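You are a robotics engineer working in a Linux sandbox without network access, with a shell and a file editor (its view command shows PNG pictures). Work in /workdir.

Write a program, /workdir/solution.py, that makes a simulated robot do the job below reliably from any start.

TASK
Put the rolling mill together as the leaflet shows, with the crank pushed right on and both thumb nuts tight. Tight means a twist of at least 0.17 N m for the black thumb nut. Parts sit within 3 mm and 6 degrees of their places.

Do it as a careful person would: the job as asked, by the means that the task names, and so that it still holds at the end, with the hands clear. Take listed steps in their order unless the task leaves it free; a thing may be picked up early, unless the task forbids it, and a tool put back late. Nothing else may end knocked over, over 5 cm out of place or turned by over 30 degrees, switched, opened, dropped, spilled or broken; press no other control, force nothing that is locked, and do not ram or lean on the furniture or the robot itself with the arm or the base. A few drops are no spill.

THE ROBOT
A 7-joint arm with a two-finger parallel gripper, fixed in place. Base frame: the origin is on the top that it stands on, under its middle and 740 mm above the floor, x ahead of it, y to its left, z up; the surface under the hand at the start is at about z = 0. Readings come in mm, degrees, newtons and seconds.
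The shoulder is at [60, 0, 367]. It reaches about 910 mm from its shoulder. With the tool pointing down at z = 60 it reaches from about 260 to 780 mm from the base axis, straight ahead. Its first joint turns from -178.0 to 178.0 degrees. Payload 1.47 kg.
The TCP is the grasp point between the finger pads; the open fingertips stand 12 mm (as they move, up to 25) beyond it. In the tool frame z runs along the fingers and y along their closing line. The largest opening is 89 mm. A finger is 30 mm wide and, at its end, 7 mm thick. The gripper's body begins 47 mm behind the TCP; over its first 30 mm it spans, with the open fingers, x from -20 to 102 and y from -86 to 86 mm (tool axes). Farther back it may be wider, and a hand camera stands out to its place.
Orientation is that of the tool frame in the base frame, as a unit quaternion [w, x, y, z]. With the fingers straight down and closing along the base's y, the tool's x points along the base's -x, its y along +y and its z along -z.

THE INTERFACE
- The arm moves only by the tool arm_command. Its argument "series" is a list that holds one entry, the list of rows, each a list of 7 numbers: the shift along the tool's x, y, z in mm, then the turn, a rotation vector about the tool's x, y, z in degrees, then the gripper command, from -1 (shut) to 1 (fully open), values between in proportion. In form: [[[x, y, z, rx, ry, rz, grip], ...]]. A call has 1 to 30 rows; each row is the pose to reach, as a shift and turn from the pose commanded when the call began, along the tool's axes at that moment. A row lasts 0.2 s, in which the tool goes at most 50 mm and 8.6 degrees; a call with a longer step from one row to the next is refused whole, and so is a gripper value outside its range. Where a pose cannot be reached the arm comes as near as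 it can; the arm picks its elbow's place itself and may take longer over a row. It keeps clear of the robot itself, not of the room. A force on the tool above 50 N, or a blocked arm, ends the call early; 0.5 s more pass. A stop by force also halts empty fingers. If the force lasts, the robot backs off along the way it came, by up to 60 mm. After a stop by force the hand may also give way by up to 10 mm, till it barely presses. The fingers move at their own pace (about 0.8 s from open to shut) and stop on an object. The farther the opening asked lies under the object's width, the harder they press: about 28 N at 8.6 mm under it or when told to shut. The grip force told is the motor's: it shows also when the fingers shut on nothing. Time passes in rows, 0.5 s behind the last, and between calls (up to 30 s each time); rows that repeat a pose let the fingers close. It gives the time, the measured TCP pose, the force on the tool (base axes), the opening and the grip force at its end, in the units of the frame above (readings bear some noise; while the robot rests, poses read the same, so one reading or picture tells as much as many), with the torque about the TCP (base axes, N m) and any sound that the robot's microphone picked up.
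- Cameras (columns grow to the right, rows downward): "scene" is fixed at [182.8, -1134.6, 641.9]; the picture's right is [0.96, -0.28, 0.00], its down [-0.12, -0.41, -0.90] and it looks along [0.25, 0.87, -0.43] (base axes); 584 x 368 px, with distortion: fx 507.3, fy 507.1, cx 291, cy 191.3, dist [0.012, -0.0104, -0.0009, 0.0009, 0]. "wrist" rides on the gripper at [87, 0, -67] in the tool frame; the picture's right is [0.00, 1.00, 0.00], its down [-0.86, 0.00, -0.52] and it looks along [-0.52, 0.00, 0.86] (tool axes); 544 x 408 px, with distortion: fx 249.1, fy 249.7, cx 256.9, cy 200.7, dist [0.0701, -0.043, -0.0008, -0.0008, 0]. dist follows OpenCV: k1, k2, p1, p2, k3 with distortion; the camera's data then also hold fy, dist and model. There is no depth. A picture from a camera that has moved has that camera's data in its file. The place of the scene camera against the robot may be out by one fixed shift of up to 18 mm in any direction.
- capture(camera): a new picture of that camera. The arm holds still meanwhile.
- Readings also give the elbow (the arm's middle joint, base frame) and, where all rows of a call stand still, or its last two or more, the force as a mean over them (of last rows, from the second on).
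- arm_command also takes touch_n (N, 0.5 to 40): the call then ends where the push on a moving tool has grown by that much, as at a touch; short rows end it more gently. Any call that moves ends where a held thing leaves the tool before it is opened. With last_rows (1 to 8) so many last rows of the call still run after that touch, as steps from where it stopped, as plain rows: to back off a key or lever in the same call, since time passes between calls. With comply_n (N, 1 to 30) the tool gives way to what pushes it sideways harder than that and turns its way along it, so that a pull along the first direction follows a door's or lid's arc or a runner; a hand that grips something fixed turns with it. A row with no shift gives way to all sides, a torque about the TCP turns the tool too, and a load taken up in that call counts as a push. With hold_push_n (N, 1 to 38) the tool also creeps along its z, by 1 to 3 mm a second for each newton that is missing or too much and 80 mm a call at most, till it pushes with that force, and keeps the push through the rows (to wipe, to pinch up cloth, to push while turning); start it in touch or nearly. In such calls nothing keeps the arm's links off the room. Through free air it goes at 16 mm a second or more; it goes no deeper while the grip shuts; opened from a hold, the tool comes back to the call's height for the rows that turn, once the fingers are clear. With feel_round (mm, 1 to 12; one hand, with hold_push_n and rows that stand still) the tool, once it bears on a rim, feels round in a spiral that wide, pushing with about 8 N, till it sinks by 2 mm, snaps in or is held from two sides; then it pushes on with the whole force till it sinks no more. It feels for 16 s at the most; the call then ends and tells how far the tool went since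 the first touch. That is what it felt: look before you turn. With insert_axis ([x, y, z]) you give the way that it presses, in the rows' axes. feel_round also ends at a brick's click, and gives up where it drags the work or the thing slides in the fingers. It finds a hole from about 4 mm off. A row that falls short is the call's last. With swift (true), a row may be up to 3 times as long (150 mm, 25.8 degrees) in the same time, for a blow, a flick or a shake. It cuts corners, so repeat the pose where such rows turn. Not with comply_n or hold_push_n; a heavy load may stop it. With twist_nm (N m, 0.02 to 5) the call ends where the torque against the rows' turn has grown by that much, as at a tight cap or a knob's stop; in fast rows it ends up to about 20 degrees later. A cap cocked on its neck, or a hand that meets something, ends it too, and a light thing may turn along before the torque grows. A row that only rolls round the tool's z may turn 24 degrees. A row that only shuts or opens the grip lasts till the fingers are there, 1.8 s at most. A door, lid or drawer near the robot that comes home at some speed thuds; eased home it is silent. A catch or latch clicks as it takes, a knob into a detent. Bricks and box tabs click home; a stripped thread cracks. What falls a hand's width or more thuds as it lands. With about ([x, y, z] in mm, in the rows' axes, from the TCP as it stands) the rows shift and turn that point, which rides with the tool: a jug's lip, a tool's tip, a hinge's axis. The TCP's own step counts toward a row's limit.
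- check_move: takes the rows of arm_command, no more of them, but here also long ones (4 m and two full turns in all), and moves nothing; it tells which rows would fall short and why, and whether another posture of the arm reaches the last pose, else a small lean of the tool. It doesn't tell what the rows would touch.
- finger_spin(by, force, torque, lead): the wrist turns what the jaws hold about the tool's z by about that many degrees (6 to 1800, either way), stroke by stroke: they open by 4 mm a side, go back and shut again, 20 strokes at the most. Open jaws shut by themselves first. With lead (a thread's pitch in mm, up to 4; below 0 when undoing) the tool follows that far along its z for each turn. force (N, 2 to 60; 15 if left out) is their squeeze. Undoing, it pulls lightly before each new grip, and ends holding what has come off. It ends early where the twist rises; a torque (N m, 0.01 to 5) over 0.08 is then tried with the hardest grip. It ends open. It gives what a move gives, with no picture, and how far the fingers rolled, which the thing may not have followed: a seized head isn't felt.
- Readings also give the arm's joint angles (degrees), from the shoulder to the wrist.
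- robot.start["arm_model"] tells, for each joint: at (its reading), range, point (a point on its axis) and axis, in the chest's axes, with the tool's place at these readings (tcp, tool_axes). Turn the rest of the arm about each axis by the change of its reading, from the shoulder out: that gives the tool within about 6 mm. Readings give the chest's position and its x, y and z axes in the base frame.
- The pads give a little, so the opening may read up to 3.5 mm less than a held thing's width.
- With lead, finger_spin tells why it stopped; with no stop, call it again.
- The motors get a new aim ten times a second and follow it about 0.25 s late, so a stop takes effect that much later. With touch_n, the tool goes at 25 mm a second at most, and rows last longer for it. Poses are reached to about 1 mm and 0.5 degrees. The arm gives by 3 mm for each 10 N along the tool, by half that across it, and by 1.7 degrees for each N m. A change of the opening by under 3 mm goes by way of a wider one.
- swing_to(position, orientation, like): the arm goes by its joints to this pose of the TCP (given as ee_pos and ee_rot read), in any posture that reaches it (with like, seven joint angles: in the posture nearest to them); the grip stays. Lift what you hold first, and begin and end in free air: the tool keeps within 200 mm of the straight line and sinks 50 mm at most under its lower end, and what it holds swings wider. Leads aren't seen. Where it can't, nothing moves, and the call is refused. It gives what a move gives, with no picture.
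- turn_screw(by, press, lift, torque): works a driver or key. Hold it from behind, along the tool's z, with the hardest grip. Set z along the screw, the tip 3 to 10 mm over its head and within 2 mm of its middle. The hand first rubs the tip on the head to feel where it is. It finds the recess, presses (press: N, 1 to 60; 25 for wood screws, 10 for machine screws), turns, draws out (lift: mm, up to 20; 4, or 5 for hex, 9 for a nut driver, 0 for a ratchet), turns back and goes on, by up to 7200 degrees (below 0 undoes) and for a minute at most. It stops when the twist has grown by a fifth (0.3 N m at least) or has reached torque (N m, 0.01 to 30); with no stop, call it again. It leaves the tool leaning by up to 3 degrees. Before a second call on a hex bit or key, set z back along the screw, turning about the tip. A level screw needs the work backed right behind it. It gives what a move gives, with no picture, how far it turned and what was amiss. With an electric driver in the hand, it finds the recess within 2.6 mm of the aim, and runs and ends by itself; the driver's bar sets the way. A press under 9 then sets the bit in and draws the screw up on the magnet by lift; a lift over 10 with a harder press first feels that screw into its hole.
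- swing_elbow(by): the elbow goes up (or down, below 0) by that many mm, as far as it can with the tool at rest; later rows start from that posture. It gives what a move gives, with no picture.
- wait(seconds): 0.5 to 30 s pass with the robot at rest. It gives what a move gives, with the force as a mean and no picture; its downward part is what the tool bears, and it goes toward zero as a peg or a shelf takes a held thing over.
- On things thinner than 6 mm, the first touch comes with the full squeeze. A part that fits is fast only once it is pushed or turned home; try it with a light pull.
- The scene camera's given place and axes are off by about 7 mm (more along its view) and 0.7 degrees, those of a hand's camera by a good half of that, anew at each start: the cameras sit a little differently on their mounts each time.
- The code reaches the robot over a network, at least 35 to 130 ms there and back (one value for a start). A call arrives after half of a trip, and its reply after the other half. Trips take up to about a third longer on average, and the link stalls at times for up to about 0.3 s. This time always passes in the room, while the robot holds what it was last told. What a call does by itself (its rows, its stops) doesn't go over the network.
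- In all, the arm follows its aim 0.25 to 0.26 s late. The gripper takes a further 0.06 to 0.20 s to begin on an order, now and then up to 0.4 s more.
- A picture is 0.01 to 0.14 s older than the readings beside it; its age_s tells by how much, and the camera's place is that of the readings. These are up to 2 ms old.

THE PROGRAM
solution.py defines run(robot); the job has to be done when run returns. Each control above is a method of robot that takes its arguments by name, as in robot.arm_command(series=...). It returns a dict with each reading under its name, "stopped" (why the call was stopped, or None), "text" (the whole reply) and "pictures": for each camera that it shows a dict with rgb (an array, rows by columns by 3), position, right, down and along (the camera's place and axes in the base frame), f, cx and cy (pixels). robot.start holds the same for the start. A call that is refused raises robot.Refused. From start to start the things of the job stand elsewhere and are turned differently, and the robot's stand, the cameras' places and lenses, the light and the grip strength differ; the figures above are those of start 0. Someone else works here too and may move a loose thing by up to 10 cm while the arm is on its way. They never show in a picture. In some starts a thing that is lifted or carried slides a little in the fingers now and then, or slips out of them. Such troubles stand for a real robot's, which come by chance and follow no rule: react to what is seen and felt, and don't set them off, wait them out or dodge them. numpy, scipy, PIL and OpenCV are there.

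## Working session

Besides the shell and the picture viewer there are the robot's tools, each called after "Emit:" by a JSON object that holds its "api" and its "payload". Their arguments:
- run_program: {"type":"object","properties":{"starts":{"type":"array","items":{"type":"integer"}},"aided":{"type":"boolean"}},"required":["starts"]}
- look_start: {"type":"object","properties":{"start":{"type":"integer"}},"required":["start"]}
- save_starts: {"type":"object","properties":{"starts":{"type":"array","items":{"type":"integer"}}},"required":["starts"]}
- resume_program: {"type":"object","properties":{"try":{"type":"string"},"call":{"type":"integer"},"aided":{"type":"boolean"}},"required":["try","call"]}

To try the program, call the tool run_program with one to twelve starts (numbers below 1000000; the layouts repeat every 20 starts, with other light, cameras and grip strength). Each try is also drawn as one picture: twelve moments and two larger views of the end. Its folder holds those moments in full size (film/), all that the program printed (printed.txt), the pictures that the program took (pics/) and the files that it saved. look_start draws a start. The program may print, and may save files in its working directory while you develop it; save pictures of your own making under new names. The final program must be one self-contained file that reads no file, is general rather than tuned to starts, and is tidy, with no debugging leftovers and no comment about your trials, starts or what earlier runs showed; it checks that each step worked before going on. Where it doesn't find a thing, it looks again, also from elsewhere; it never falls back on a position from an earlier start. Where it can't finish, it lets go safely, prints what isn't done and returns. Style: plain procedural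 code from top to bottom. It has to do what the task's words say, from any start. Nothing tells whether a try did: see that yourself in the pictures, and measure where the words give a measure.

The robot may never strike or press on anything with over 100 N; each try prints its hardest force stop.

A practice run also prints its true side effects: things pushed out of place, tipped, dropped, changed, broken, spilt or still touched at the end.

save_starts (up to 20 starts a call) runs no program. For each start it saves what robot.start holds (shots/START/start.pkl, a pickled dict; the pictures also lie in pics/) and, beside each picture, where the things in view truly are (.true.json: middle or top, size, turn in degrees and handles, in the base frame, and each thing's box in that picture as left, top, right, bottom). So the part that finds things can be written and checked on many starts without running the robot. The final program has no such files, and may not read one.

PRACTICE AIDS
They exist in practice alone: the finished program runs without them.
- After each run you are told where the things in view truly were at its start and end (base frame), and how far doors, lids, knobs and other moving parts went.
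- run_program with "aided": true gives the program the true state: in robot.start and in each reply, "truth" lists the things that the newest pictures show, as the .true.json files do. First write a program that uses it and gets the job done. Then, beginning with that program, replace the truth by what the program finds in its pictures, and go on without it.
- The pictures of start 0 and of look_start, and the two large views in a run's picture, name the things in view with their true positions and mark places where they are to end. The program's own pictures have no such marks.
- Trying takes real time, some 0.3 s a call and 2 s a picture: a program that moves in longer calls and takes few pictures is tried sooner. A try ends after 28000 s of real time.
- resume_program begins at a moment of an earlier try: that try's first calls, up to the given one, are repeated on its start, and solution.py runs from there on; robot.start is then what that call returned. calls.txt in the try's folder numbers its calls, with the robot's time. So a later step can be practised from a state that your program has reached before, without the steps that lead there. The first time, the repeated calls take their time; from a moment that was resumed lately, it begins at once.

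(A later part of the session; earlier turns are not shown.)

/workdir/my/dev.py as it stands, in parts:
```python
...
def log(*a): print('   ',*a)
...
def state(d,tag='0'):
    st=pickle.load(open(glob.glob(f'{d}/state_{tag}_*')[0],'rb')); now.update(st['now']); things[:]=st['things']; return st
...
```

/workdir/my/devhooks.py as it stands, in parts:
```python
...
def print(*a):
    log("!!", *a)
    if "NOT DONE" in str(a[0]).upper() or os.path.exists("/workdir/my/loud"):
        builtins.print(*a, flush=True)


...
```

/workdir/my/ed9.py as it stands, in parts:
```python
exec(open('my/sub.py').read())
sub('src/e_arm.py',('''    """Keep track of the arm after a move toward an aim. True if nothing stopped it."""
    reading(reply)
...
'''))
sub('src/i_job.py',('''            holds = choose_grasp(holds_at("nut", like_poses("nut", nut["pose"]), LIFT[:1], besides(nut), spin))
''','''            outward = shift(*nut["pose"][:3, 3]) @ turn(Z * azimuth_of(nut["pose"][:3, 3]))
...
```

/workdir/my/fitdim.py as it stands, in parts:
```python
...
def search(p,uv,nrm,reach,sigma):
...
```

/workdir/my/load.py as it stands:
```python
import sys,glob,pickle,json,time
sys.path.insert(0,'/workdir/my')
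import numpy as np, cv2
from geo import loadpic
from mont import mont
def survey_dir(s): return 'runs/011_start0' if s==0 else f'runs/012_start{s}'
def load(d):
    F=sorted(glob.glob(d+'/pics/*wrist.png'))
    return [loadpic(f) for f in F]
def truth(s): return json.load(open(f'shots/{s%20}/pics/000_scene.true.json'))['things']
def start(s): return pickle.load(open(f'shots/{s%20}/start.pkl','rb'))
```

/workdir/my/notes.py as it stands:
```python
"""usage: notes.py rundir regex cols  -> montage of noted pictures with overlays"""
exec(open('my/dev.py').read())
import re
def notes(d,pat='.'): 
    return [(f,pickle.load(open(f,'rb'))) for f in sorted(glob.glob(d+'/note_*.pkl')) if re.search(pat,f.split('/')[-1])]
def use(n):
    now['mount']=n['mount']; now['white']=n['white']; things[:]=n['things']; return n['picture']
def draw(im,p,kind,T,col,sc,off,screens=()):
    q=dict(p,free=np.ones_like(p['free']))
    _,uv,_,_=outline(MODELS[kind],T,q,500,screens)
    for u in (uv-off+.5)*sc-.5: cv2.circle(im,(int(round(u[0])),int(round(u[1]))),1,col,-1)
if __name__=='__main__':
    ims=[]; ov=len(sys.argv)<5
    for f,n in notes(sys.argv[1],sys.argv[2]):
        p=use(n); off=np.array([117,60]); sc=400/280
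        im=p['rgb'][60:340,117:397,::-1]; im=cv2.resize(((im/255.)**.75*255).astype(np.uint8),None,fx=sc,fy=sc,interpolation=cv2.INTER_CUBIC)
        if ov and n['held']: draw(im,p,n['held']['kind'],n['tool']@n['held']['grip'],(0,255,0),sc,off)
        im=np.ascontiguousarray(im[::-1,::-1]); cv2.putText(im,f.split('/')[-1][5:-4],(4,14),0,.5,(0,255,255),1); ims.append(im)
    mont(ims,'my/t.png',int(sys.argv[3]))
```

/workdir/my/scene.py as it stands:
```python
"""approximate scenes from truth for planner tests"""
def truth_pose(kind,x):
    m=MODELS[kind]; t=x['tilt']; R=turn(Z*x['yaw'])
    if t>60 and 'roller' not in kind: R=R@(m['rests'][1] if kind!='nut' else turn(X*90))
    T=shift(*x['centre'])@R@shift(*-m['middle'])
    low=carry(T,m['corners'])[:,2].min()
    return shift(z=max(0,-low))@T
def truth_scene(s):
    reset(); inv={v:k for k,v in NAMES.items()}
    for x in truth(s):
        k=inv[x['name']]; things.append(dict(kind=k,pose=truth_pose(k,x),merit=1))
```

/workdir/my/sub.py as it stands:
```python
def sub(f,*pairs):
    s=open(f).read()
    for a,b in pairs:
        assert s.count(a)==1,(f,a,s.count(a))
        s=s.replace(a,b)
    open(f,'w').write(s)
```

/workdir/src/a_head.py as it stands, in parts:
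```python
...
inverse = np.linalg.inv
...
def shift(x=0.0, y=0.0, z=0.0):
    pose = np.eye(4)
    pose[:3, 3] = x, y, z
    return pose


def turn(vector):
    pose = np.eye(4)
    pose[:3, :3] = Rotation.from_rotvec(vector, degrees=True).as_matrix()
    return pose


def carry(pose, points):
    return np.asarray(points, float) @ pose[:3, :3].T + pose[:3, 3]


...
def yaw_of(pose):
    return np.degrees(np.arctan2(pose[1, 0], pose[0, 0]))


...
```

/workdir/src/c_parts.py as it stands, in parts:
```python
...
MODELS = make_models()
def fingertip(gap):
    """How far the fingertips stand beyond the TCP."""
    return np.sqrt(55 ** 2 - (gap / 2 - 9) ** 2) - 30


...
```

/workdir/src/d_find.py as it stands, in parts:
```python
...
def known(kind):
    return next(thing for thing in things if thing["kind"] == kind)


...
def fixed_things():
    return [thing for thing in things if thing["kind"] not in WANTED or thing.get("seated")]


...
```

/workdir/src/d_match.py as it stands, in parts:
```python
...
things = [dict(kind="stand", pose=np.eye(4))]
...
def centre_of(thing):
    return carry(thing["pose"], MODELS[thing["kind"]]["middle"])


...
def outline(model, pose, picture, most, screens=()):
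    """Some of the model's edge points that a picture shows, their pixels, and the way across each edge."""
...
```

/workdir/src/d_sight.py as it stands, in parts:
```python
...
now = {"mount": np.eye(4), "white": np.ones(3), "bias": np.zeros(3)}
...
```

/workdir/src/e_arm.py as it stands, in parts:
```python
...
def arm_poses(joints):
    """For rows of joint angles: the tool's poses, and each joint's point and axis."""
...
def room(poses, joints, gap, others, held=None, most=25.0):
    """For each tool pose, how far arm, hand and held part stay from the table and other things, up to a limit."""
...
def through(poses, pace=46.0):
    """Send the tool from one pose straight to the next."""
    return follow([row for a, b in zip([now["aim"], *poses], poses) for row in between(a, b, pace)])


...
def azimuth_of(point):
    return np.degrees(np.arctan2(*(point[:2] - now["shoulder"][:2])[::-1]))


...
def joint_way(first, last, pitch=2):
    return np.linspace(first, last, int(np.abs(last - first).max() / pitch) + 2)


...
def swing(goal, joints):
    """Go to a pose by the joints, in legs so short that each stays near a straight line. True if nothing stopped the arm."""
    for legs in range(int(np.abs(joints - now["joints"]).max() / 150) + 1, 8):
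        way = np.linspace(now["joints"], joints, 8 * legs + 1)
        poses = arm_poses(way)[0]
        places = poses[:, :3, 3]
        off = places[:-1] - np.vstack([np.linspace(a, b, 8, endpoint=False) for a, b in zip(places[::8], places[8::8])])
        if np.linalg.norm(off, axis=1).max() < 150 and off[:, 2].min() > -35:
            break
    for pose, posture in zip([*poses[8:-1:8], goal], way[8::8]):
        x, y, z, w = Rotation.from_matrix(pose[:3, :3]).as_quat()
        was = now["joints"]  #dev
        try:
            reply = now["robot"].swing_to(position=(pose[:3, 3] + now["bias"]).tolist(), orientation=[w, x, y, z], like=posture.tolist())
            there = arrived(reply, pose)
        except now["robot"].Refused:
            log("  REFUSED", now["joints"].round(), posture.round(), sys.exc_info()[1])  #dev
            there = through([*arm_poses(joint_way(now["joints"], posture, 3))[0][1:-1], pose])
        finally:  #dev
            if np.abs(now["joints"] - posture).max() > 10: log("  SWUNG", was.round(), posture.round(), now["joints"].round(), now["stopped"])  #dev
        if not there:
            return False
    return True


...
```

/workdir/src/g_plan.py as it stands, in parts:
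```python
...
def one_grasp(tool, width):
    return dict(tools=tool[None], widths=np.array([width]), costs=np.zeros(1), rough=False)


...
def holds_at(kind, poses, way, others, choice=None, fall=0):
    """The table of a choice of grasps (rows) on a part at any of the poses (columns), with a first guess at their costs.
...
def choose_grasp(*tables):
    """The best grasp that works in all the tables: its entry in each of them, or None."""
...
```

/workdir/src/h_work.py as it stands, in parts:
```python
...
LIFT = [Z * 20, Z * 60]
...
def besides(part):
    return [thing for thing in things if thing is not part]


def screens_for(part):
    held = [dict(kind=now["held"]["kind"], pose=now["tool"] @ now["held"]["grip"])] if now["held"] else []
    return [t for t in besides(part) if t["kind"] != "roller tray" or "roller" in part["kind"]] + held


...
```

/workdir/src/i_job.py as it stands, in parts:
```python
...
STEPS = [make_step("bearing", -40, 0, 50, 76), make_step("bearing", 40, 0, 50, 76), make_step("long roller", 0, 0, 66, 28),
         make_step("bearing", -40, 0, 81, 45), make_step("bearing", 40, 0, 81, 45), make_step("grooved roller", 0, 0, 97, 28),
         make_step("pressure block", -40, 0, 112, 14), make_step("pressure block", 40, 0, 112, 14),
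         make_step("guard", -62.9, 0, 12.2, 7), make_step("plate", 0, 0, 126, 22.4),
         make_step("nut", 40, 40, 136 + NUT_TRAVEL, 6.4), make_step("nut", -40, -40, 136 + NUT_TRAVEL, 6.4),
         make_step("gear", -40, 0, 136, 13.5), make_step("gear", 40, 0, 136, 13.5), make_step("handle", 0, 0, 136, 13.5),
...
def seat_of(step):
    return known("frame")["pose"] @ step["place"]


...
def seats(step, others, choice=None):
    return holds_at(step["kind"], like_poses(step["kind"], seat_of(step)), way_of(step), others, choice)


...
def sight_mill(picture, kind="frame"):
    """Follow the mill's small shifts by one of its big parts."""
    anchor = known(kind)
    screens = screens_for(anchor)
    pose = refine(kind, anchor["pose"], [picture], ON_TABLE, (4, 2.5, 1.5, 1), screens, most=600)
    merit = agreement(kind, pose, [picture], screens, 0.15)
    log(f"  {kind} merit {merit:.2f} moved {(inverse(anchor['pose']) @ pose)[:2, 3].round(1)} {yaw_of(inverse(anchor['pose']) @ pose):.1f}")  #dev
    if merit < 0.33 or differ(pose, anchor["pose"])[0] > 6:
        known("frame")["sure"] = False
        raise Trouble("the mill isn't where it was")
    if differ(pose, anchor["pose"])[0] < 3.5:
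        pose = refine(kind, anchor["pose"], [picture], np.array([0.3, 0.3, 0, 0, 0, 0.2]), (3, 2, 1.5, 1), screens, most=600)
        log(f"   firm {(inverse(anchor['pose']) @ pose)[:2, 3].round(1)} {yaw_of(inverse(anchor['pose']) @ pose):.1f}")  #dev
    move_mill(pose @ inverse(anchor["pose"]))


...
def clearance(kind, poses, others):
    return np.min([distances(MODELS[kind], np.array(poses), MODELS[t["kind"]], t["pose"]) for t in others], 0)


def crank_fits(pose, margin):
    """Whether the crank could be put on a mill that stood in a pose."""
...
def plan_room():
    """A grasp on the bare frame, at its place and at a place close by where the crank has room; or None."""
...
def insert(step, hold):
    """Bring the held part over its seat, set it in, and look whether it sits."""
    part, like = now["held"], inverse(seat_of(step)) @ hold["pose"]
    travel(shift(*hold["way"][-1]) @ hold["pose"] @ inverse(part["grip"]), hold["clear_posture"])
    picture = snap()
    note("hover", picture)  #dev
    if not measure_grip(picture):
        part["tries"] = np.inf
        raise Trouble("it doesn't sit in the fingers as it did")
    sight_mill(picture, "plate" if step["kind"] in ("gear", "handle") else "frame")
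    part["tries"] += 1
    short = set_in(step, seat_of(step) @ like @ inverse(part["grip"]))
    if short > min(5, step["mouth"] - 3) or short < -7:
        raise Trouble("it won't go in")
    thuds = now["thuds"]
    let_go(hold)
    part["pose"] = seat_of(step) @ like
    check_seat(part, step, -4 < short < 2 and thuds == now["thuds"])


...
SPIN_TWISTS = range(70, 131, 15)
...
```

```bash
cd /workdir && for r in runs/036_start*; do echo "== $r"; grep -E "^!!|SHORT|REFUSED|TURNED|leads" $r/log.txt | cut -c1-170 | uniq | head -20; done; for s in 95 92 89; do echo "-- $s"; grep -A14 "^ plate " runs/036_start$s/log.txt | cut -c1-150 | head -44; done
```

```text
== runs/036_start62
!! bearing: the grasp missed
== runs/036_start66
== runs/036_start70
== runs/036_start89
  leads plate [(0.67, [683.0, 361.0, 21.0], 0)]
!! gear: it doesn't sit in the fingers as it did
!! crank: it slipped in the fingers or out of them
  leads crank [(0.56, [775.0, 274.0, 14.0], 93), (0.38, [816.0, 282.0, 16.0], 96), (0.36, [485.0, 301.0, 50.0], 0), (0.31, [753.0, 241.0, 50.0], 0)]
== runs/036_start92
!! bearing: it slipped in the fingers or out of them
!! grooved roller: it doesn't lie as it seemed to
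!! pressure block: it slipped in the fingers or out of them
!! nut: it doesn't sit in the fingers as it did
!! crank: it doesn't lie as it seemed to
!! crank: it slipped in the fingers or out of them
== runs/036_start93
== runs/036_start95
!! bearing: it slipped in the fingers or out of them
  leads bearing [(0.59, [492.0, -96.0, 16.0], 177), (0.3, [575.0, -130.0, 17.0], 96)]
!! bearing: it slipped in the fingers or out of them
!! bearing: the fingers met something
  REFUSED [-94.  20.  92. 146.  96. -36. -79.] [-64.  18.  60. 141.  50.  -3. -66.] it found no way there; nothing moved
!! grooved roller: it slipped in the fingers or out of them
!! nut: it slipped in the fingers or out of them
  REFUSED [  58.  -41.  -66.  144.  111.  -49. -115.] [ 49. -21. -50. 129.  83.  -9. -87.] it found no way there; nothing moved
  REFUSED [  69.  -33.  -62.  125.   88.  -23. -101.] [ 39.  -2. -33. 114.  54.  31. -59.] it found no way there; nothing moved
  REFUSED [ 133.  -58.  -73.   80.  115.  -56. -162.] [ 29.  17. -17.  99.  25.  71. -31.] it found no way there; nothing moved
!! nut: the mill isn't where it was
!! crank: it slipped in the fingers or out of them
-- 95
 plate aside=False cost 6.1 lean 5 call 370 t=636
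  confirm flat=False merit 0.70 moved 0.5 [0.3 0.2] tilt 5
  grasp off [0.1 0.1 0. ] gap 8.0 of 8 force [-0.01 -0.03  0.01]
  closed 0.49 [-0.1  0.   0. ] 0.1
  grip 0.72 drop 1 [0.66 0.72 0.39 0.24 0.26 0.2  0.19 0.16 0.18 0.22 0.2 ] SLID
  frame merit 0.68 moved [ 0.3 -0.1] -0.0
   firm [ 0.1 -0. ] -0.0
  insert off [-0.2  0.1 -0.6] True force [ 0.3 -1.   2.5] gap 8.0
  after merit 0.72 True
  sits [-0.1  0.7 -0.3] 0.1
  sits [0. 0. 0.] 0.0
 nut aside=False cost 3.1 lean 19 call 387 t=670
  confirm flat=True merit 0.77 moved 0.8 [0.8 2. ] tilt 0
  grasp off [0.1 0.4 0. ] gap 23.1 of 25 force [-0.12 -0.2   0.09]
  closed 0.62 [-0.4  0.1 -0. ] 0.0
-- 92
 plate aside=False cost 1.2 lean 5 call 330 t=552
  confirm flat=False merit 0.78 moved 0.4 [0.2 0.2] tilt 5
  grasp off [-0.1  0.5  0.2] gap 35.9 of 36 force [-0.31  0.41  0.14]
  closed 0.66 [-1.1  0.1  0. ] 0.1
  grip 0.65 drop 0  
  frame merit 0.60 moved [0.5 0. ] -0.4
   firm [ 0.2 -0.1] -0.0
  insert off [0.3 0.2 0. ] True force [-0.5 -0.6  1.9] gap 35.9
  after merit 0.69 True
  sits [ 0.7  0.5 -0. ] 1.3
  sits [ 0. -0. -0.] 0.0
 nut aside=False cost 3.4 lean 19 call 347 t=586
  confirm flat=True merit 0.79 moved 1.5 [1.5 2.8] tilt 0
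  grasp off [-0.2  0.1  0.7] gap 24.7 of 25 force [-0.02 -0.09 -0.01]
  closed 0.56 [-0.3 -0.2 -0. ] 0.0
-- 89
 plate aside=True cost 7.5 lean 10 call 233 t=376
  confirm flat=True merit 0.73 moved 0.3 [0.3 0.2] tilt 0
  grasp off [ 0.2  0.1 -0.1] gap 8.0 of 8 force [-0.05 -0.11 -0.16]
  closed 0.60 [0.3 0.3 0. ] 0.0
  grip 0.69 drop 0  
  put down short -0.3 True force [-0.3 -0.3 -4.1] tilt 0
 plate aside=False cost 2.8 lean 0 call 249 t=412
  confirm flat=True merit 0.83 moved 0.6 [0.6 0.2] tilt 0
  grasp off [-0.3  0.1  0.2] gap 36.1 of 36 force [ 0.02 -0.04  0.67]
  closed 0.76 [-0.   0.3 -0. ] 0.0
  grip 0.69 drop 0  
  frame merit 0.58 moved [ 0.4 -0.1] 0.1
   firm [ 0.2 -0.1] 0.0
  insert off [ 0.5  0.  -0.3] True force [-1.6  0.2  1.4] gap 36.1
  after merit 0.73 True
  sits [ 0.3  0.  -0.4] 0.3
  sits [ 0.  0. -0.] 0.0
 nut aside=False cost 3.4 lean 19 call 266 t=438
  confirm flat=True merit 0.81 moved 0.5 [0.5 1.2] tilt 0
  grasp off [ 0.4 -0.3  0.4] gap 24.9 of 25 force [0.42 0.1  0.02]
  closed 0.45 [-0.5  0.  -0. ] 0.0
```

```bash
cd /workdir && grep -n -B12 -A6 "REFUSED" runs/036_start95/log.txt | cut -c1-190 | head -90
```

```text
75-  look 3 bearing [ 434. -192.   20.] [('', 0.69, [434.0, -192.0, 20.0], 90)]
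76- bearing aside=True cost 11.2 lean 40 call 210 t=380
77-  SWUNG [-27.   4.  -0. 138.   0.  38.  59.] [-45.  -2.  16. 149. -20.  18. -38.] [-28.  -2.  -2. 149. -21.  18. -37.] None
78-  DRIFT [  -9.   32.   -7.  170.   12.  -61. -168.] [  68.  -36. -109.  162. -150.   42.  -54.]
79-  confirm flat=True merit 0.80 moved 0.9 [0.9 0.2] tilt 90
80-!! bearing: the fingers met something
81-  look 3 bearing [ 435. -192.   20.] [('', 0.72, [434.0, -192.0, 20.0], 90)]
82- bearing aside=True cost 14.4 lean 40 call 223 t=406
83-  DRIFT [-29.  35.  13. 170.  18. -66.   1.] [-57.  46.  40. 168.  26. -73. -21.]
84-  confirm flat=False merit 0.73 moved 0.4 [0.1 0.4] tilt 90
85-  grasp off [ 0.6 -0.7 -0.1] gap 33.9 of 34 force [0.13 0.16 0.12]
86-  closed 0.78 [-0.6  0.   0. ] 0.0
87:  REFUSED [-94.  20.  92. 146.  96. -36. -79.] [-64.  18.  60. 141.  50.  -3. -66.] it found no way there; nothing moved
88-  SWUNG [-94.  20.  92. 146.  96. -36. -79.] [-64.  18.  60. 141.  50.  -3. -66.] [-53.  15.  51. 137.  68.   0. -81.] None
89-  grip 0.63 drop 1 [0.49 0.63 0.5  0.54 0.39 0.39 0.35 0.39 0.36 0.3  0.36] SLID
90-  put down short -7.1 False force [-0.1 -0.2  0.7] tilt 0
91- bearing aside=False cost 0.5 lean 0 call 245 t=444
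92-  SWUNG [ -2.  15.   1. 125. -36.  65. -38.] [-27.   0.   0. 142.   0.  38.   3.] [-16.   0. -11. 142.   0.  38.   3.] None
93-  confirm flat=True merit 0.80 moved 2.2 [2.2 0.3] tilt 0
--
197- nut aside=True cost 41.2 lean 66 call 452 t=913
198-  confirm flat=True merit 0.66 moved 1.3 [1.3 5.5] tilt 180
199-  grasp off [-0.2 -0.2 -0.1] gap 23.7 of 25 force [-0.08 -0.1   0.03]
200-  closed 0.68 [0.8 0.8 0. ] 0.0
201-  grip 0.40 drop 0  
202-  put down short -2.6 True force [0.1 0.3 0.3] tilt 70
203-  look 3 nut [ 368. -224.   27.] [('', 0.74, [364.0, -219.0, 20.0], 90)]
204- nut aside=False cost 10.5 lean 30 call 473 t=949
205-  DRIFT [-32.  16. -18. 174. -25. -40.   8.] [  84.  -22. -126.  175.   12.  -38.  -27.]
206-  confirm flat=True merit 0.76 moved 0.4 [0.4 0.4] tilt 90
207-  grasp off [0.2 0.1 0.2] gap 23.4 of 25 force [ 0.14  0.07 -0.12]
208-  closed 0.63 [ 0.6 -0.5  0. ] 0.0
209:  REFUSED [  58.  -41.  -66.  144.  111.  -49. -115.] [ 49. -21. -50. 129.  83.  -9. -87.] it found no way there; nothing moved
210-  SWUNG [  58.  -41.  -66.  144.  111.  -49. -115.] [ 49. -21. -50. 129.  83.  -9. -87.] [  69.  -33.  -62.  125.   88.  -23. -101.] None
211:  REFUSED [  69.  -33.  -62.  125.   88.  -23. -101.] [ 39.  -2. -33. 114.  54.  31. -59.] it found no way there; nothing moved
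212-  SWUNG [  69.  -33.  -62.  125.   88.  -23. -101.] [ 39.  -2. -33. 114.  54.  31. -59.] [ 133.  -58.  -73.   80.  115.  -56. -162.] None
213:  REFUSED [ 133.  -58.  -73.   80.  115.  -56. -162.] [ 29.  17. -17.  99.  25.  71. -31.] it found no way there; nothing moved
214-  SWUNG [ 133.  -58.  -73.   80.  115.  -56. -162.] [ 29.  17. -17.  99.  25.  71. -31.] [ 56.  24. -50.  98.  38.  76. -40.] None
215-  grip 0.51 drop 0  
216-  frame merit 0.00 moved [-0.2  0.3] -0.0
217-!! nut: the mill isn't where it was
218-  mill again [0.5  0.5  0.28] [array([0.5, 0.1]), array([0.5, 0.1]), array([  0.5, 180. ])]
219-  grip 0.47 drop 0  
```

```bash
cd /workdir && cat > my/jt.py <<'E'
import sys,re
d,a,b=sys.argv[1],int(sys.argv[2]),int(sys.argv[3])
for l in open(d+'/trace.txt'):
    l=re.sub(r'^ERR \[.*?\] \[.*?\] ','',l); n=int(l.split()[0])
    if a<=n<=b and 'capture' not in l[:15]:
        g=lambda k:(lambda m:[round(float(x)) for x in m.group(1).split(',')] if m else None)(re.search(k+r"'?: \[([^\]]*)\]",l))
        print(n,l.split()[1][:5],re.search(r'rows=\d+',l).group(0)[5:],g('ee_pos'),g('joint angles'),'elb',g('elbow'),'like' ,g('like') or '', (re.search(r'stopped: [^|]*',l) or [''])[0][:60], 'OOR' if 'out of reach' in l else '')
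E
n=$(grep -n "REFUSED" runs/036_start95/log.txt | sed -n 2p | cut -d: -f1); head -$n runs/036_start95/log.txt | grep "call " | tail -1
```

```text
 nut aside=False cost 10.5 lean 30 call 473 t=949
```

```bash
cd /workdir && python3 my/jt.py runs/036_start95 209 240 | cut -c1-190; echo; python3 my/jt.py runs/036_start95 450 500 | cut -c1-190
```

```text
209 swing 0 [435, -198, 107] [-28, 17, 0, 139, 0, 24, 59] elb [179, -62, 631] like [-28, 17, 0, 139, 0, 25, 59]  
211 arm_c 2 [435, -197, 190] [-27, 4, 0, 138, 0, 38, 59] elb [124, -32, 658] like   
212 swing 0 [432, -213, 193] [-28, -2, -2, 149, -21, 18, -37] elb [99, -21, 661] like [-45, -2, 16, 149, -20, 18, -38]  
213 swing 0 [423, -170, 190] [-63, -7, 30, 160, -48, -3, -129] elb [85, 2, 663] like [-64, -7, 32, 161, -40, -3, -135]  
214 arm_c 3 [381, -154, 98] [68, -36, -109, 162, -150, 42, -54] elb [38, -195, 593] like   
216 arm_c 3 [408, -174, 56] [81, -47, -123, 154, -154, 47, -56] elb [68, -238, 545] like   
217 arm_c 15 [417, -179, 45] [83, -50, -125, 151, -155, 47, -57] elb [76, -245, 533] like   
218 arm_c 4 [381, -154, 99] [68, -36, -108, 162, -149, 42, -54] elb [38, -190, 594] like   
219 arm_c 1 [381, -154, 99] [68, -36, -108, 162, -149, 42, -54] elb [38, -188, 596] like   
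220 swing 0 [432, -186, 106] [-25, 16, -1, 140, 0, 24, -149] elb [178, -54, 636] like [-27, 16, 0, 140, 0, 24, -150]  
222 swing 0 [442, -188, 107] [-26, 17, 0, 138, 0, 25, -59] elb [180, -59, 631] like [-26, 17, 0, 138, 0, 25, -59]  
224 arm_c 2 [441, -189, 190] [-26, 4, -1, 137, 0, 39, -59] elb [125, -35, 655] like   
225 swing 0 [418, -166, 190] [-66, -10, 48, 164, 14, -3, 4] elb [90, 32, 663] like [-65, -10, 47, 165, 17, -4, 2]  
226 arm_c 3 [374, -150, 95] [-57, 46, 40, 168, 26, -73, -21] elb [218, -180, 542] like   
228 arm_c 3 [403, -169, 56] [-55, 54, 34, 158, 22, -72, -24] elb [234, -199, 505] like   
229 arm_c 14 [416, -177, 38] [-54, 57, 32, 154, 21, -71, -25] elb [242, -201, 492] like   
230 arm_c 1 [416, -177, 38] [-54, 57, 32, 154, 21, -70, -25] elb [242, -201, 492] like   
232 arm_c 4 [414, -177, 98] [-58, 41, 40, 161, 29, -62, -24] elb [205, -169, 564] like   
233 arm_c 3 [418, -179, 191] [-93, 23, 88, 148, 94, -34, -80] elb [106, -121, 634] like   
234 arm_c 1 [424, -181, 211] [-94, 20, 91, 147, 95, -36, -78] elb [105, -103, 645] like   
235 arm_c 1 [430, -182, 220] [-94, 20, 92, 146, 96, -36, -79] elb [104, -102, 641] like   
237 arm_c 16 [568, -68, 201] [-53, 15, 51, 137, 68, 0, -81] elb [155, -63, 645] like   
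238 swing 0 [505, -11, 144] [-32, 15, 27, 135, 5, 30, -53] elb [178, -46, 637] like [-34, 15, 29, 135, 4, 31, -52]  
239 swing 0 [426, -165, 189] [-3, 13, -3, 130, -42, 64, -38] elb [172, -8, 640] like [-4, 13, -2, 130, -42, 64, -38]  
240 arm_c 2 [426, -165, 116] [0, 29, -4, 125, -48, 64, -27] elb [246, -2, 599] like   

451 swing 0 [389, -129, 91] [-22, 11, 1, 153, -1, 16, -30] elb [160, -38, 645] like [-21, 11, 0, 153, 0, 16, -30]  
453 arm_c 3 [387, -129, 190] [-22, -8, 1, 152, 1, 37, -31] elb [66, -3, 666] like   
454 swing 0 [444, -194, 190] [-34, 38, 0, 89, 11, 96, -167] elb [248, -122, 564] like [-34, 38, 0, 89, 11, 96, -167]  
455 arm_c 3 [444, -194, 67] [-37, 76, 3, 53, 12, 116, -166] elb [302, -174, 389] like   
457 arm_c 3 [413, -160, 42] [-38, 71, 4, 69, 14, 107, -167] elb [296, -179, 412] like   
458 arm_c 15 [398, -142, 33] [-36, 68, 2, 77, 16, 103, -168] elb [295, -170, 426] like   
459 arm_c 1 [398, -142, 33] [-36, 68, 2, 77, 16, 103, -168] elb [295, -170, 426] like   
461 arm_c 5 [398, -142, 94] [-37, 59, 3, 83, 16, 106, -167] elb [283, -167, 470] like   
462 swing 0 [390, -186, 89] [-35, 50, 1, 92, 7, 92, -85] elb [271, -148, 514] like [-36, 50, 1, 92, 7, 92, -85]  
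463 swing 0 [388, -234, 100] [-33, 40, -1, 101, -2, 79, -3] elb [252, -127, 554] like [-34, 40, 0, 102, -3, 78, -3]  
465 arm_c 2 [388, -233, 66] [-33, 44, -1, 101, -2, 74, -3] elb [263, -135, 542] like   
466 arm_c 14 [388, -234, 37] [-33, 48, -1, 100, -2, 72, -3] elb [271, -137, 524] like   
467 arm_c 1 [388, -233, 37] [-33, 48, -1, 100, -2, 72, -3] elb [271, -141, 526] like   
468 arm_c 5 [431, -258, 96] [-32, 49, -1, 86, -2, 85, -3] elb [274, -139, 523] like   
469 arm_c 1 [431, -258, 96] [-32, 49, -1, 86, -2, 85, -3] elb [274, -139, 523] like   
470 swing 0 [368, -223, 103] [-33, 12, -2, 148, 1, 20, -1] elb [149, -64, 643] like [-36, 12, 0, 148, 0, 21, 0]  
472 swing 0 [369, -224, 102] [-37, 12, 1, 148, 0, 20, -90] elb [152, -65, 644] like [-36, 12, 0, 148, 0, 21, -90]  
474 arm_c 2 [368, -223, 189] [-37, -3, 1, 146, 0, 37, -90] elb [88, -22, 664] like   
475 swing 0 [354, -226, 190] [-13, -14, -29, 164, -8, 9, -2] elb [33, -17, 662] like [-12, -14, -30, 164, -9, 9, -2]  
476 arm_c 2 [323, -199, 111] [84, -22, -126, 175, 12, -38, -27] elb [88, -143, 625] like   
478 arm_c 3 [347, -211, 63] [97, -41, -138, 165, 16, -47, -37] elb [124, -213, 565] like   
479 arm_c 14 [357, -216, 42] [101, -46, -142, 161, 16, -49, -38] elb [134, -232, 536] like   
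480 arm_c 1 [357, -216, 42] [101, -47, -142, 161, 16, -50, -38] elb [141, -229, 537] like   
482 arm_c 5 [357, -215, 101] [92, -28, -129, 168, 18, -37, -32] elb [102, -163, 607] like   
483 arm_c 3 [351, -200, 193] [58, -34, -73, 156, 97, -37, -97] elb [23, -154, 620] like   
484 arm_c 2 [371, -202, 262] [58, -41, -66, 144, 111, -49, -115] elb [10, -177, 600] like   
486 arm_c 14 [603, -136, 471] [69, -33, -62, 125, 88, -23, -101] elb [52, -147, 626] like   
488 arm_c 18 [661, 110, 476] [133, -58, -73, 80, 115, -56, -162] elb [261, -140, 534] like   
490 arm_c 30 [593, 309, 737] [69, -7, -41, 93, 52, 30, -72] elb [94, -12, 661] like   
491 arm_c 14 [560, 204, 310] [56, 24, -50, 98, 38, 76, -40] elb [173, 102, 620] like   
492 swing 0 [448, 120, 250] [19, 37, 0, 84, -4, 111, -4] elb [267, 70, 569] like [19, 37, 0, 84, -3, 111, -4]  
493 arm_c 2 [448, 120, 179] [19, 51, 0, 76, -4, 113, -3] elb [305, 85, 508] like   
495 arm_c 2 [450, 120, 250] [19, 37, 1, 83, -4, 112, -4] elb [270, 70, 568] like   
496 swing 0 [561, 125, 297] [15, 10, -1, 109, 0, 60, 0] elb [162, 24, 648] like [14, 10, 0, 109, 0, 60, 0]  
498 swing 0 [450, 19, 297] [1, -13, 2, 136, 0, 57, 108] elb [46, 3, 664] like [3, -13, 0, 136, 0, 57, 109]  
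500 swing 0 [537, 40, 297] [4, 3, 0, 118, 0, 58, 50] elb [128, 7, 656] like [5, 3, 0, 118, 0, 59, 51]  
```

```bash
cd /workdir && sed -n 215,240p runs/036_start95/log.txt | cut -c1-170; python3 my/jt.py runs/036_start95 500 512 | cut -c1-190; python3 my/notes.py runs/036_start95 '0(494|50.|51.)_(hover|aside|after)' 5
```

```text
  grip 0.51 drop 0  
  frame merit 0.00 moved [-0.2  0.3] -0.0
!! nut: the mill isn't where it was
  mill again [0.5  0.5  0.28] [array([0.5, 0.1]), array([0.5, 0.1]), array([  0.5, 180. ])]
  grip 0.47 drop 0  
  frame merit 0.11 moved [ 0.4 -0.1] 0.0
!! nut: the mill isn't where it was
  mill again [0.5  0.5  0.29] [array([0.3, 0. ]), array([0.3, 0. ]), array([  0.3, 179.8])]
  grip 0.47 drop 0  
  frame merit 0.00 moved [-0.  -0.3] 0.2
!! nut: the mill isn't where it was
  mill again [0.5  0.5  0.29] [array([0.1, 0. ]), array([0.1, 0. ]), array([1.000e-01, 1.799e+02])]
  grip 0.49 drop 1 [0.37 0.49 0.26 0.29 0.27 0.28 0.31 0.33 0.45 0.34 0.43] SLID
  frame merit 0.40 moved [ 0.7 -0.6] -0.6
   firm [ 0. -0.] -0.0
  insert off [0.4 0.4 0.6] True force [-0.5  1.   0.7] gap 23.4
  after merit 0.70 True
  sits [-0.   0.2  0.5] 0.3
  sits [-0.  0.  0.] 0.0
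  frame merit 0.68 moved [0.8 0.1] -0.1
   firm [0.2 0. ] -0.0
  nut rise 6.9 merit 0.87 tight False
  spin 1117.1 [-0.3 -0.6  3.9] 1120.0 7 None 0
  spin 1176.6 [-0.  -0.1  6.4] 900.0 6 None 0
  spin 1201.6 [-0.1 -0.2  7.1] 149.0 3 the twist at the wrist rose to the torque asked for 0
  frame merit 0.70 moved [0.6 0.3] -0.0
500 swing 0 [537, 40, 297] [4, 3, 0, 118, 0, 58, 50] elb [128, 7, 656] like [5, 3, 0, 118, 0, 59, 51]  
502 swing 0 [448, 120, 190] [19, 50, 0, 76, -4, 114, -3] elb [305, 84, 515] like [19, 50, 0, 76, -3, 114, -3]  
503 arm_c 1 [449, 120, 178] [19, 51, 0, 75, -4, 113, -3] elb [308, 85, 508] like   
505 arm_c 1 [448, 120, 189] [19, 50, 0, 76, -4, 114, -3] elb [305, 85, 515] like   
506 swing 0 [561, 127, 297] [15, 11, -1, 109, 0, 61, 0] elb [161, 27, 648] like [14, 10, 0, 109, 0, 60, 0]  
508 swing 0 [450, 19, 298] [1, -13, 2, 136, 0, 57, 108] elb [44, 2, 664] like [3, -13, 0, 136, 0, 57, 109]  
510 swing 0 [537, 41, 296] [5, 4, 0, 118, 0, 58, 50] elb [130, 9, 656] like [5, 3, 0, 118, 0, 59, 51]  
512 swing 0 [448, 120, 190] [19, 50, 0, 76, -4, 114, -3] elb [306, 83, 515] like [19, 50, 0, 76, -3, 114, -3]  
```

View /workdir/my/t.png

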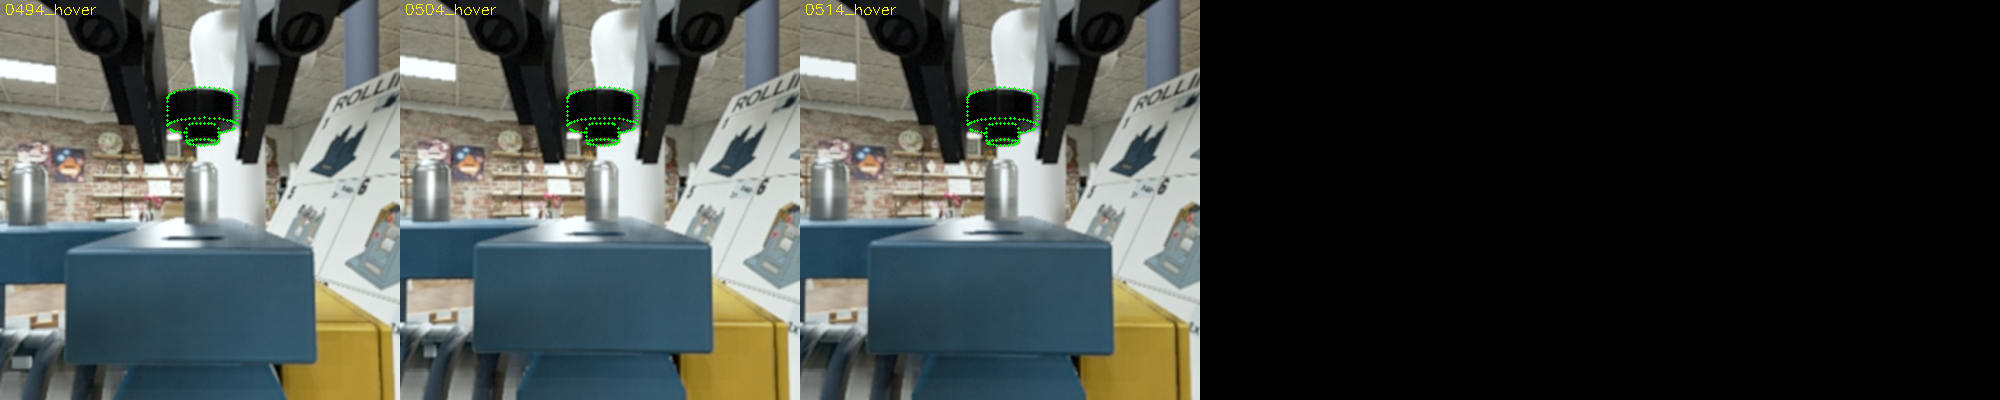

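```bash
cd /workdir && export OMP_NUM_THREADS=1 OPENBLAS_NUM_THREADS=1 && python3 - <<'E'
exec(open('my/sub.py').read())
sub('src/i_job.py',('''    """Follow the mill's small shifts by one of its big parts."""
    anchor = known(kind)
    screens = screens_for(anchor)
''','''    """Follow the mill's small shifts by one of its big parts, if the picture shows enough of that."""
    anchor = known(kind)
    screens = screens_for(anchor)
    if outline(MODELS[kind], anchor["pose"], picture, 300, screens)[3] < 0.1:
        log("  mill out of view")  #dev
        return
'''),
('''    sight_mill(picture, "plate" if step["kind"] in ("gear", "handle") else "frame")
    part["tries"] += 1
''','''    part["tries"] += 1
    sight_mill(picture, "plate" if step["kind"] in ("gear", "handle") else "frame")
'''))
sub('src/e_arm.py',('''    for pose, posture in zip([*poses[8:-1:8], goal], way[8::8]):
''','''    for leg, posture in zip(np.reshape([*poses[1:-1], goal], (-1, 8, 4, 4)), way[8::8]):
        pose = leg[-1]
'''),
('''there = through([*arm_poses(joint_way(now["joints"], posture, 3))[0][1:-1], pose])''','''there = through(leg)'''))
E
cat > my/v9.py <<'E'
exec(open('my/dev.py').read())
S=[]
for f in sorted(glob.glob('runs/03[36]_start*/note_*_hover.pkl')+glob.glob('runs/03[36]_start*/note_*_nut.pkl')):
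    n=pickle.load(open(f,'rb')); now.update(mount=n['mount'],white=n['white'],tool=n['tool'],held=n['held']); things[:]=n['things']
    kind='plate' if n['held'] and n['held']['kind'] in('gear','handle') else 'frame'
    a=known(kind); s=outline(MODELS[kind],a['pose'],n['picture'],300,screens_for(a))[3]
    S.append((round(s,2),f[5:],n['held'] and n['held']['kind']))
for s in sorted(S,key=lambda s:s[0])[:14]: print(s)
print(len(S))
E
python3 my/v9.py
```

```text
(np.float64(0.01), '036_start95/note_0494_hover.pkl', 'nut')
(np.float64(0.01), '036_start95/note_0504_hover.pkl', 'nut')
(np.float64(0.01), '036_start95/note_0514_hover.pkl', 'nut')
(np.float64(0.09), '036_start95/note_0523_hover.pkl', 'nut')
(np.float64(0.17), '033_start75/note_0346_hover.pkl', 'nut')
(np.float64(0.17), '036_start62/note_0286_hover.pkl', 'nut')
(np.float64(0.21), '033_start100/note_0281_hover.pkl', 'plate')
(np.float64(0.21), '033_start114/note_0456_hover.pkl', 'crank')
(np.float64(0.21), '036_start70/note_0247_nut.pkl', None)
(np.float64(0.21), '036_start70/note_0257_nut.pkl', None)
(np.float64(0.21), '036_start89/note_0296_nut.pkl', None)
(np.float64(0.21), '036_start93/note_0301_nut.pkl', None)
(np.float64(0.21), '036_start93/note_0311_nut.pkl', None)
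(np.float64(0.22), '033_start100/note_0337_nut.pkl', None)
294
```

```bash
cd /workdir && grep -B7 -A12 "doesn't sit" runs/036_start89/log.txt runs/036_start92/log.txt -h | cut -c1-170; grep -B3 -A4 "doesn't lie" runs/036_start92/log.txt runs/033_start114/log.txt -h | cut -c1-170;  grep -B3 "fingers met" runs/033_start76/log.txt -h | cut -c1-170
```

```text
  sits [ 0. -0.  0.] 0.0
  look 3 gear [720. 205.  21.] [('', 0.69, [720.0, 205.0, 21.0], 0)]
 gear aside=False cost 2.6 lean 0 call 350 t=835
  confirm flat=True merit 0.70 moved 0.4 [0.4 0.4] tilt 0
  grasp off [ 0.1 -0.2 -0.2] gap 46.5 of 48 force [-0.01  0.1   0.19]
  closed 0.70 [-0.3  0.3  0. ] 0.1
  grip 0.31 drop 0  
!! gear: it doesn't sit in the fingers as it did
  grip 0.32 drop 0  
  put down short 1.6 True force [ 0.2 -0.5 -0.3] tilt 0
  look 3 gear [ 416. -182.   15.] [('', 0.72, [417.0, -182.0, 13.0], 1)]
 gear aside=False cost 3.2 lean 1 call 375 t=872
  confirm flat=True merit 0.73 moved 0.5 [0.5 0.7] tilt 0
  grasp off [ 0.2 -0.3 -0.4] gap 44.8 of 48 force [0.12 0.09 0.18]
  closed 0.68 [-1.9  0.3  0. ] 0.0
  grip 0.64 drop 0  
  plate merit 0.62 moved [-0.3 -0.6] -0.0
   firm [-0.2 -0.4] 0.0
  insert off [ 0.1  0.2 -0.3] True force [-0.1 -0.1  2.2] gap 44.8
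  after merit 0.68 True
--
   firm [-0.  -0.1] -0.0
  nut rise 0.7 merit 0.68 tight True
 nut aside=False cost 2.8 lean 9 call 377 t=764
  confirm flat=True merit 0.86 moved 1.1 [1.1 2.1] tilt 0
  grasp off [ 0.4 -0.3  0. ] gap 23.3 of 25 force [-0.03  0.09  0.18]
  closed 0.52 [-0.9  0.6  0. ] 0.0
  grip 0.30 drop 9 [0.19 0.09 0.07 0.05 0.12 0.1  0.13 0.15 0.23 0.3  0.21] SLID
!! nut: it doesn't sit in the fingers as it did
  grip 0.25 drop 0  
  put down short -8.4 False force [ 0.   0.5 -0.9] tilt 0
  look 3 nut [423. 209.   7.] [('', 0.79, [425.0, 211.0, 16.0], 1)]
 nut aside=False cost 1.0 lean 1 call 402 t=804
  confirm flat=True merit 0.86 moved 1.0 [1.  1.7] tilt 0
  grasp off [ 0.5 -0.1  0.5] gap 23.2 of 25 force [-0.22  0.04  0.06]
  closed 0.57 [-0.2 -0.2  0. ] 0.0
  grip 0.41 drop 0  
  frame merit 0.76 moved [-0.9  1.1] 0.5
   firm [-0.   0.2] -0.0
  insert off [-0.3  0.  -0.3] True force [0.6 0.8 2.5] gap 23.2
  after merit 0.81 True
  look 3 grooved roller [291. 118.  28.] [('', 0.64, [291.0, 118.0, 28.0], 170)]
 grooved roller aside=False cost 1.2 lean 10 call 160 t=281
  confirm flat=True merit 0.37 moved 0.5 [0.5 1.2] tilt 170
!! grooved roller: it doesn't lie as it seemed to
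  look 3 grooved roller [291. 118.  28.] [('', 0.62, [291.0, 118.0, 28.0], 7)]
 grooved roller aside=False cost 0.9 lean 17 call 169 t=300
  confirm flat=True merit 0.40 moved 0.8 [0.8 1.5] tilt 7
!! grooved roller: it doesn't lie as it seemed to
  look 3 grooved roller [291. 118.  28.] [('', 0.56, [291.0, 118.0, 28.0], 12)]
 grooved roller aside=False cost 1.1 lean 15 call 178 t=315
  confirm flat=True merit 0.47 moved 0.6 [0.6 1.7] tilt 12
  grasp off [ 0.7 -0.1 -0.5] gap 30.3 of 30 force [-0.44  0.13  0.38]
--
  sits [0. 0. 0.] 0.0
 crank aside=True cost 3.2 lean 28 call 493 t=1087
  confirm flat=True merit 0.64 moved 5.3 [5.3 2.3] tilt 0
!! crank: it doesn't lie as it seemed to
  look 3 crank [271. 792.  35.] [('', 0.49, [272.0, 787.0, 37.0], 2), ('', 0.38, [269.0, 761.0, 37.0], 4)]
 crank aside=True cost 2.9 lean 32 call 503 t=1103
  confirm flat=True merit 0.60 moved 0.9 [0.9 3.1] tilt 0
  grasp off [ 0.  -0.5  0.5] gap 21.6 of 22 force [ 0.18 -0.07  0.18]
--
  sits [ 0. -0.  0.] 0.0
 crank aside=True cost 2.4 lean 21 call 410 t=955
  confirm flat=True merit 0.47 moved 1.7 [1.7 3.7] tilt 0
!! crank: it doesn't lie as it seemed to
  look 3 crank [217. 735.  36.] [('', 0.43, [217.0, 735.0, 37.0], 0), ('', 0.39, [229.0, 711.0, 39.0], 8), ('', 0.28, [237.0, 696.0, 38.0], 17)]
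 crank aside=True cost 2.4 lean 21 call 421 t=973
  confirm flat=True merit 0.46 moved 1.1 [1.1 5.2] tilt 0
  grasp off [-0.8 -1.  -1.4] gap 21.4 of 22 force [-0.02 -0.06  0.24]
  sits [-0.  0.  0.] 0.0
 bearing aside=False cost 0.5 lean 3 call 119 t=232
  confirm flat=True merit 0.74 moved 0.8 [0.8 2.8] tilt 0
!! bearing: the fingers met something
```

```bash
cd /workdir && export OMP_NUM_THREADS=1 OPENBLAS_NUM_THREADS=1 && python3 - <<'E'
import glob,re
best={}
for f in sorted(glob.glob('runs/0*_start*/state_0_*.pkl')):
    d=f.split('/')[1]; n=int(d[:3]); s=int(d.split('start')[1])
    if n>=28 and n not in(31,32): best[s%20]='runs/'+d
print(sorted(best)); open('my/layouts.txt','w').write('\n'.join(best[k] for k in sorted(best)))
E
cat > my/mc2.py <<'E'
"""frame yaw/place MC: are all seats reachable? mc2.py seed n"""
exec(open('my/dev.py').read())
def save(t): pass
rng=np.random.default_rng(int(sys.argv[1])); D=open('my/layouts.txt').read().split()
for i in range(int(sys.argv[2])):
    d=D[rng.integers(len(D))]; state(d); things[:]=fixed_things(); frame=known('frame'); c=centre_of(frame); P=frame['pose']
    for _ in range(50):
        frame['pose']=shift(*(c[:2]+rng.normal(0,15,2)))@turn(Z*rng.uniform(0,360))@shift(*-MODELS['frame']['middle'][:2])
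        gap=clearance('frame',[frame['pose']],besides(frame))[0]
        if gap>5: break
    else: continue
    t0=time.time(); out=[]
    if not crank_fits(frame['pose'],0):
        h=plan_room(); out.append('ROOM' if h else 'NOROOM')
        if h: frame['pose']=h[1]['pose']
    worst=0
    for k,step in enumerate(STEPS):
        h=choose_grasp(seats(step,list(things)))
        if not h: out.append(f'NO {k} {step["kind"]}')
        elif h[0]['cost']>8: out.append(f'{k}:{h[0]["cost"]:.0f}')
        part=dict(kind=step['kind'],pose=seat_of(step),seated=True); things.append(part)
        if step['kind']=='nut':
            spin=one_grasp(shift(z=10.5) @ turn(X * 180) @ shift(z=4.5 - fingertip(25)), 25)
            outward = shift(*part["pose"][:3, 3]) @ turn(Z * azimuth_of(part["pose"][:3, 3]))
            h=choose_grasp(holds_at("nut", [outward @ turn(Z * twist) for twist in SPIN_TWISTS], LIFT[:1], besides(part), spin))
            if not h: out.append('NOSPIN')
            tool=outward@spin['tools'][0]; r=room([tool@turn(Z*a) for a in range(0,360,10)],None,36,besides(part)).min()
            if r<5: out.append(f'spin room {r:.0f}')
    e=carry(inverse(known('easel')['pose']),centre_of(frame))
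    print(d[5:],centre_of(frame)[:2].round(),round(yaw_of(frame['pose'])),'easel',e[:2].round(),f'gap {gap:.0f}',out,f'{time.time()-t0:.0f}s',flush=True)
E
(timeout 500 python3 my/mc2.py 1 40 > my/mc2_1.txt 2>&1 &); timeout 500 python3 my/mc2.py 2 40 > my/mc2_2.txt 2>&1; sleep 5; cat my/mc2_[12].txt | wc -l; cat my/mc2_[12].txt | grep -v "\[\] "
```

```text
[0, 1, 2, 3, 4, 5, 6, 7, 8, 9, 10, 11, 12, 13, 14, 15, 16, 18, 19]
79
030_start68 [433.  95.] 165 easel [ -43. -150.] gap 23 ['ROOM'] 14s
033_start83 [543.  51.] 152 easel [  -0. -165.] gap 25 ['ROOM'] 16s
036_start95 [488.  62.] 113 easel [  29. -158.] gap 25 ['ROOM'] 13s
036_start93 [481.   5.] 156 easel [-103. -157.] gap 25 ['ROOM'] 15s
030_start61 [461. 153.] 161 easel [  24. -145.] gap 19 ['ROOM'] 18s
```

```bash
cd /workdir && python3 - <<'E'
import json,glob,numpy as np,pickle
for s in range(20):
    try: T=json.load(open(f'shots/{s}/pics/000_scene.true.json'))['things']
    except Exception as e: print(s,'-'); continue
    st=pickle.load(open(f'shots/{s}/start.pkl','rb'))
    g=lambda n:[t for t in T if n in t['name']]
    az=[np.degrees(np.arctan2(t['centre'][1],t['centre'][0]-60)) for t in T]; r=[np.hypot(t['centre'][1],t['centre'][0]-60) for t in T]
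    print(s,'frame',np.round(g('frame')[0]['centre'][:2]),'roller yaw',[round(t['yaw']) for t in g('long shaft')],'az',round(min(az)),round(max(az)),'r',round(min(r)),round(max(r)),'ee',np.round(st['ee_pos']),'chest',np.round(st['chest position']))
E
```

```text
0 frame [527.  38.] roller yaw [46] az -59 30 r 190 811 ee [451. 103. 348.] chest [ -0.  -0. 367.]
1 frame [414. 136.] roller yaw [45] az -45 36 r 194 800 ee [246. 371. 320.] chest [  0.  -0. 367.]
2 frame [525.  56.] roller yaw [45] az -60 31 r 273 820 ee [283. 325. 338.] chest [  0.   0. 367.]
3 frame [513.  50.] roller yaw [45] az -59 34 r 250 811 ee [ 332. -219.  310.] chest [  0.   0. 367.]
4 frame [586.  13.] roller yaw [43] az -55 31 r 192 710 ee [458.  67. 318.] chest [  0.  -0. 367.]
5 frame [518. -30.] roller yaw [45] az -66 35 r 140 717 ee [462. 267. 371.] chest [ -0.  -0. 367.]
6 frame [449. 122.] roller yaw [45] az -40 32 r 194 781 ee [494.   8. 356.] chest [ -0.   0. 367.]
7 frame [566. -20.] roller yaw [45] az -58 23 r 283 825 ee [456. -79. 309.] chest [ -0.   0. 367.]
8 frame [408. 129.] roller yaw [45] az -53 27 r 162 785 ee [461. -42. 274.] chest [ -0.   0. 367.]
9 frame [467.  97.] roller yaw [45] az -57 30 r 205 786 ee [380. 244. 376.] chest [  0.  -0. 367.]
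10 frame [442. 138.] roller yaw [45] az -53 31 r 162 772 ee [400. -17. 347.] chest [ -0.  -0. 367.]
11 frame [482.   2.] roller yaw [43] az -58 24 r 235 753 ee [ 404. -226.  368.] chest [ -0.   0. 367.]
12 frame [256. 412.] roller yaw [90] az -14 75 r 213 816 ee [ 66. 524. 275.] chest [ -0.  -0. 367.]
13 frame [481.  45.] roller yaw [46] az -57 30 r 240 753 ee [ 281. -336.  336.] chest [  0.   0. 367.]
14 frame [254. 395.] roller yaw [88] az -9 83 r 199 751 ee [344. 100. 362.] chest [ -0.  -0. 367.]
15 frame [475. 105.] roller yaw [45] az -58 28 r 192 788 ee [405. 161. 361.] chest [ -0.  -0. 367.]
16 frame [488. -32.] roller yaw [45] az -67 24 r 223 730 ee [ 439. -147.  318.] chest [  0.   0. 367.]
17 -
18 frame [549.  31.] roller yaw [45] az -52 27 r 230 797 ee [439. 147. 324.] chest [  0.  -0. 367.]
19 frame [509.  25.] roller yaw [42] az -56 37 r 186 843 ee [454. -90. 299.] chest [ -0.   0. 367.]
```

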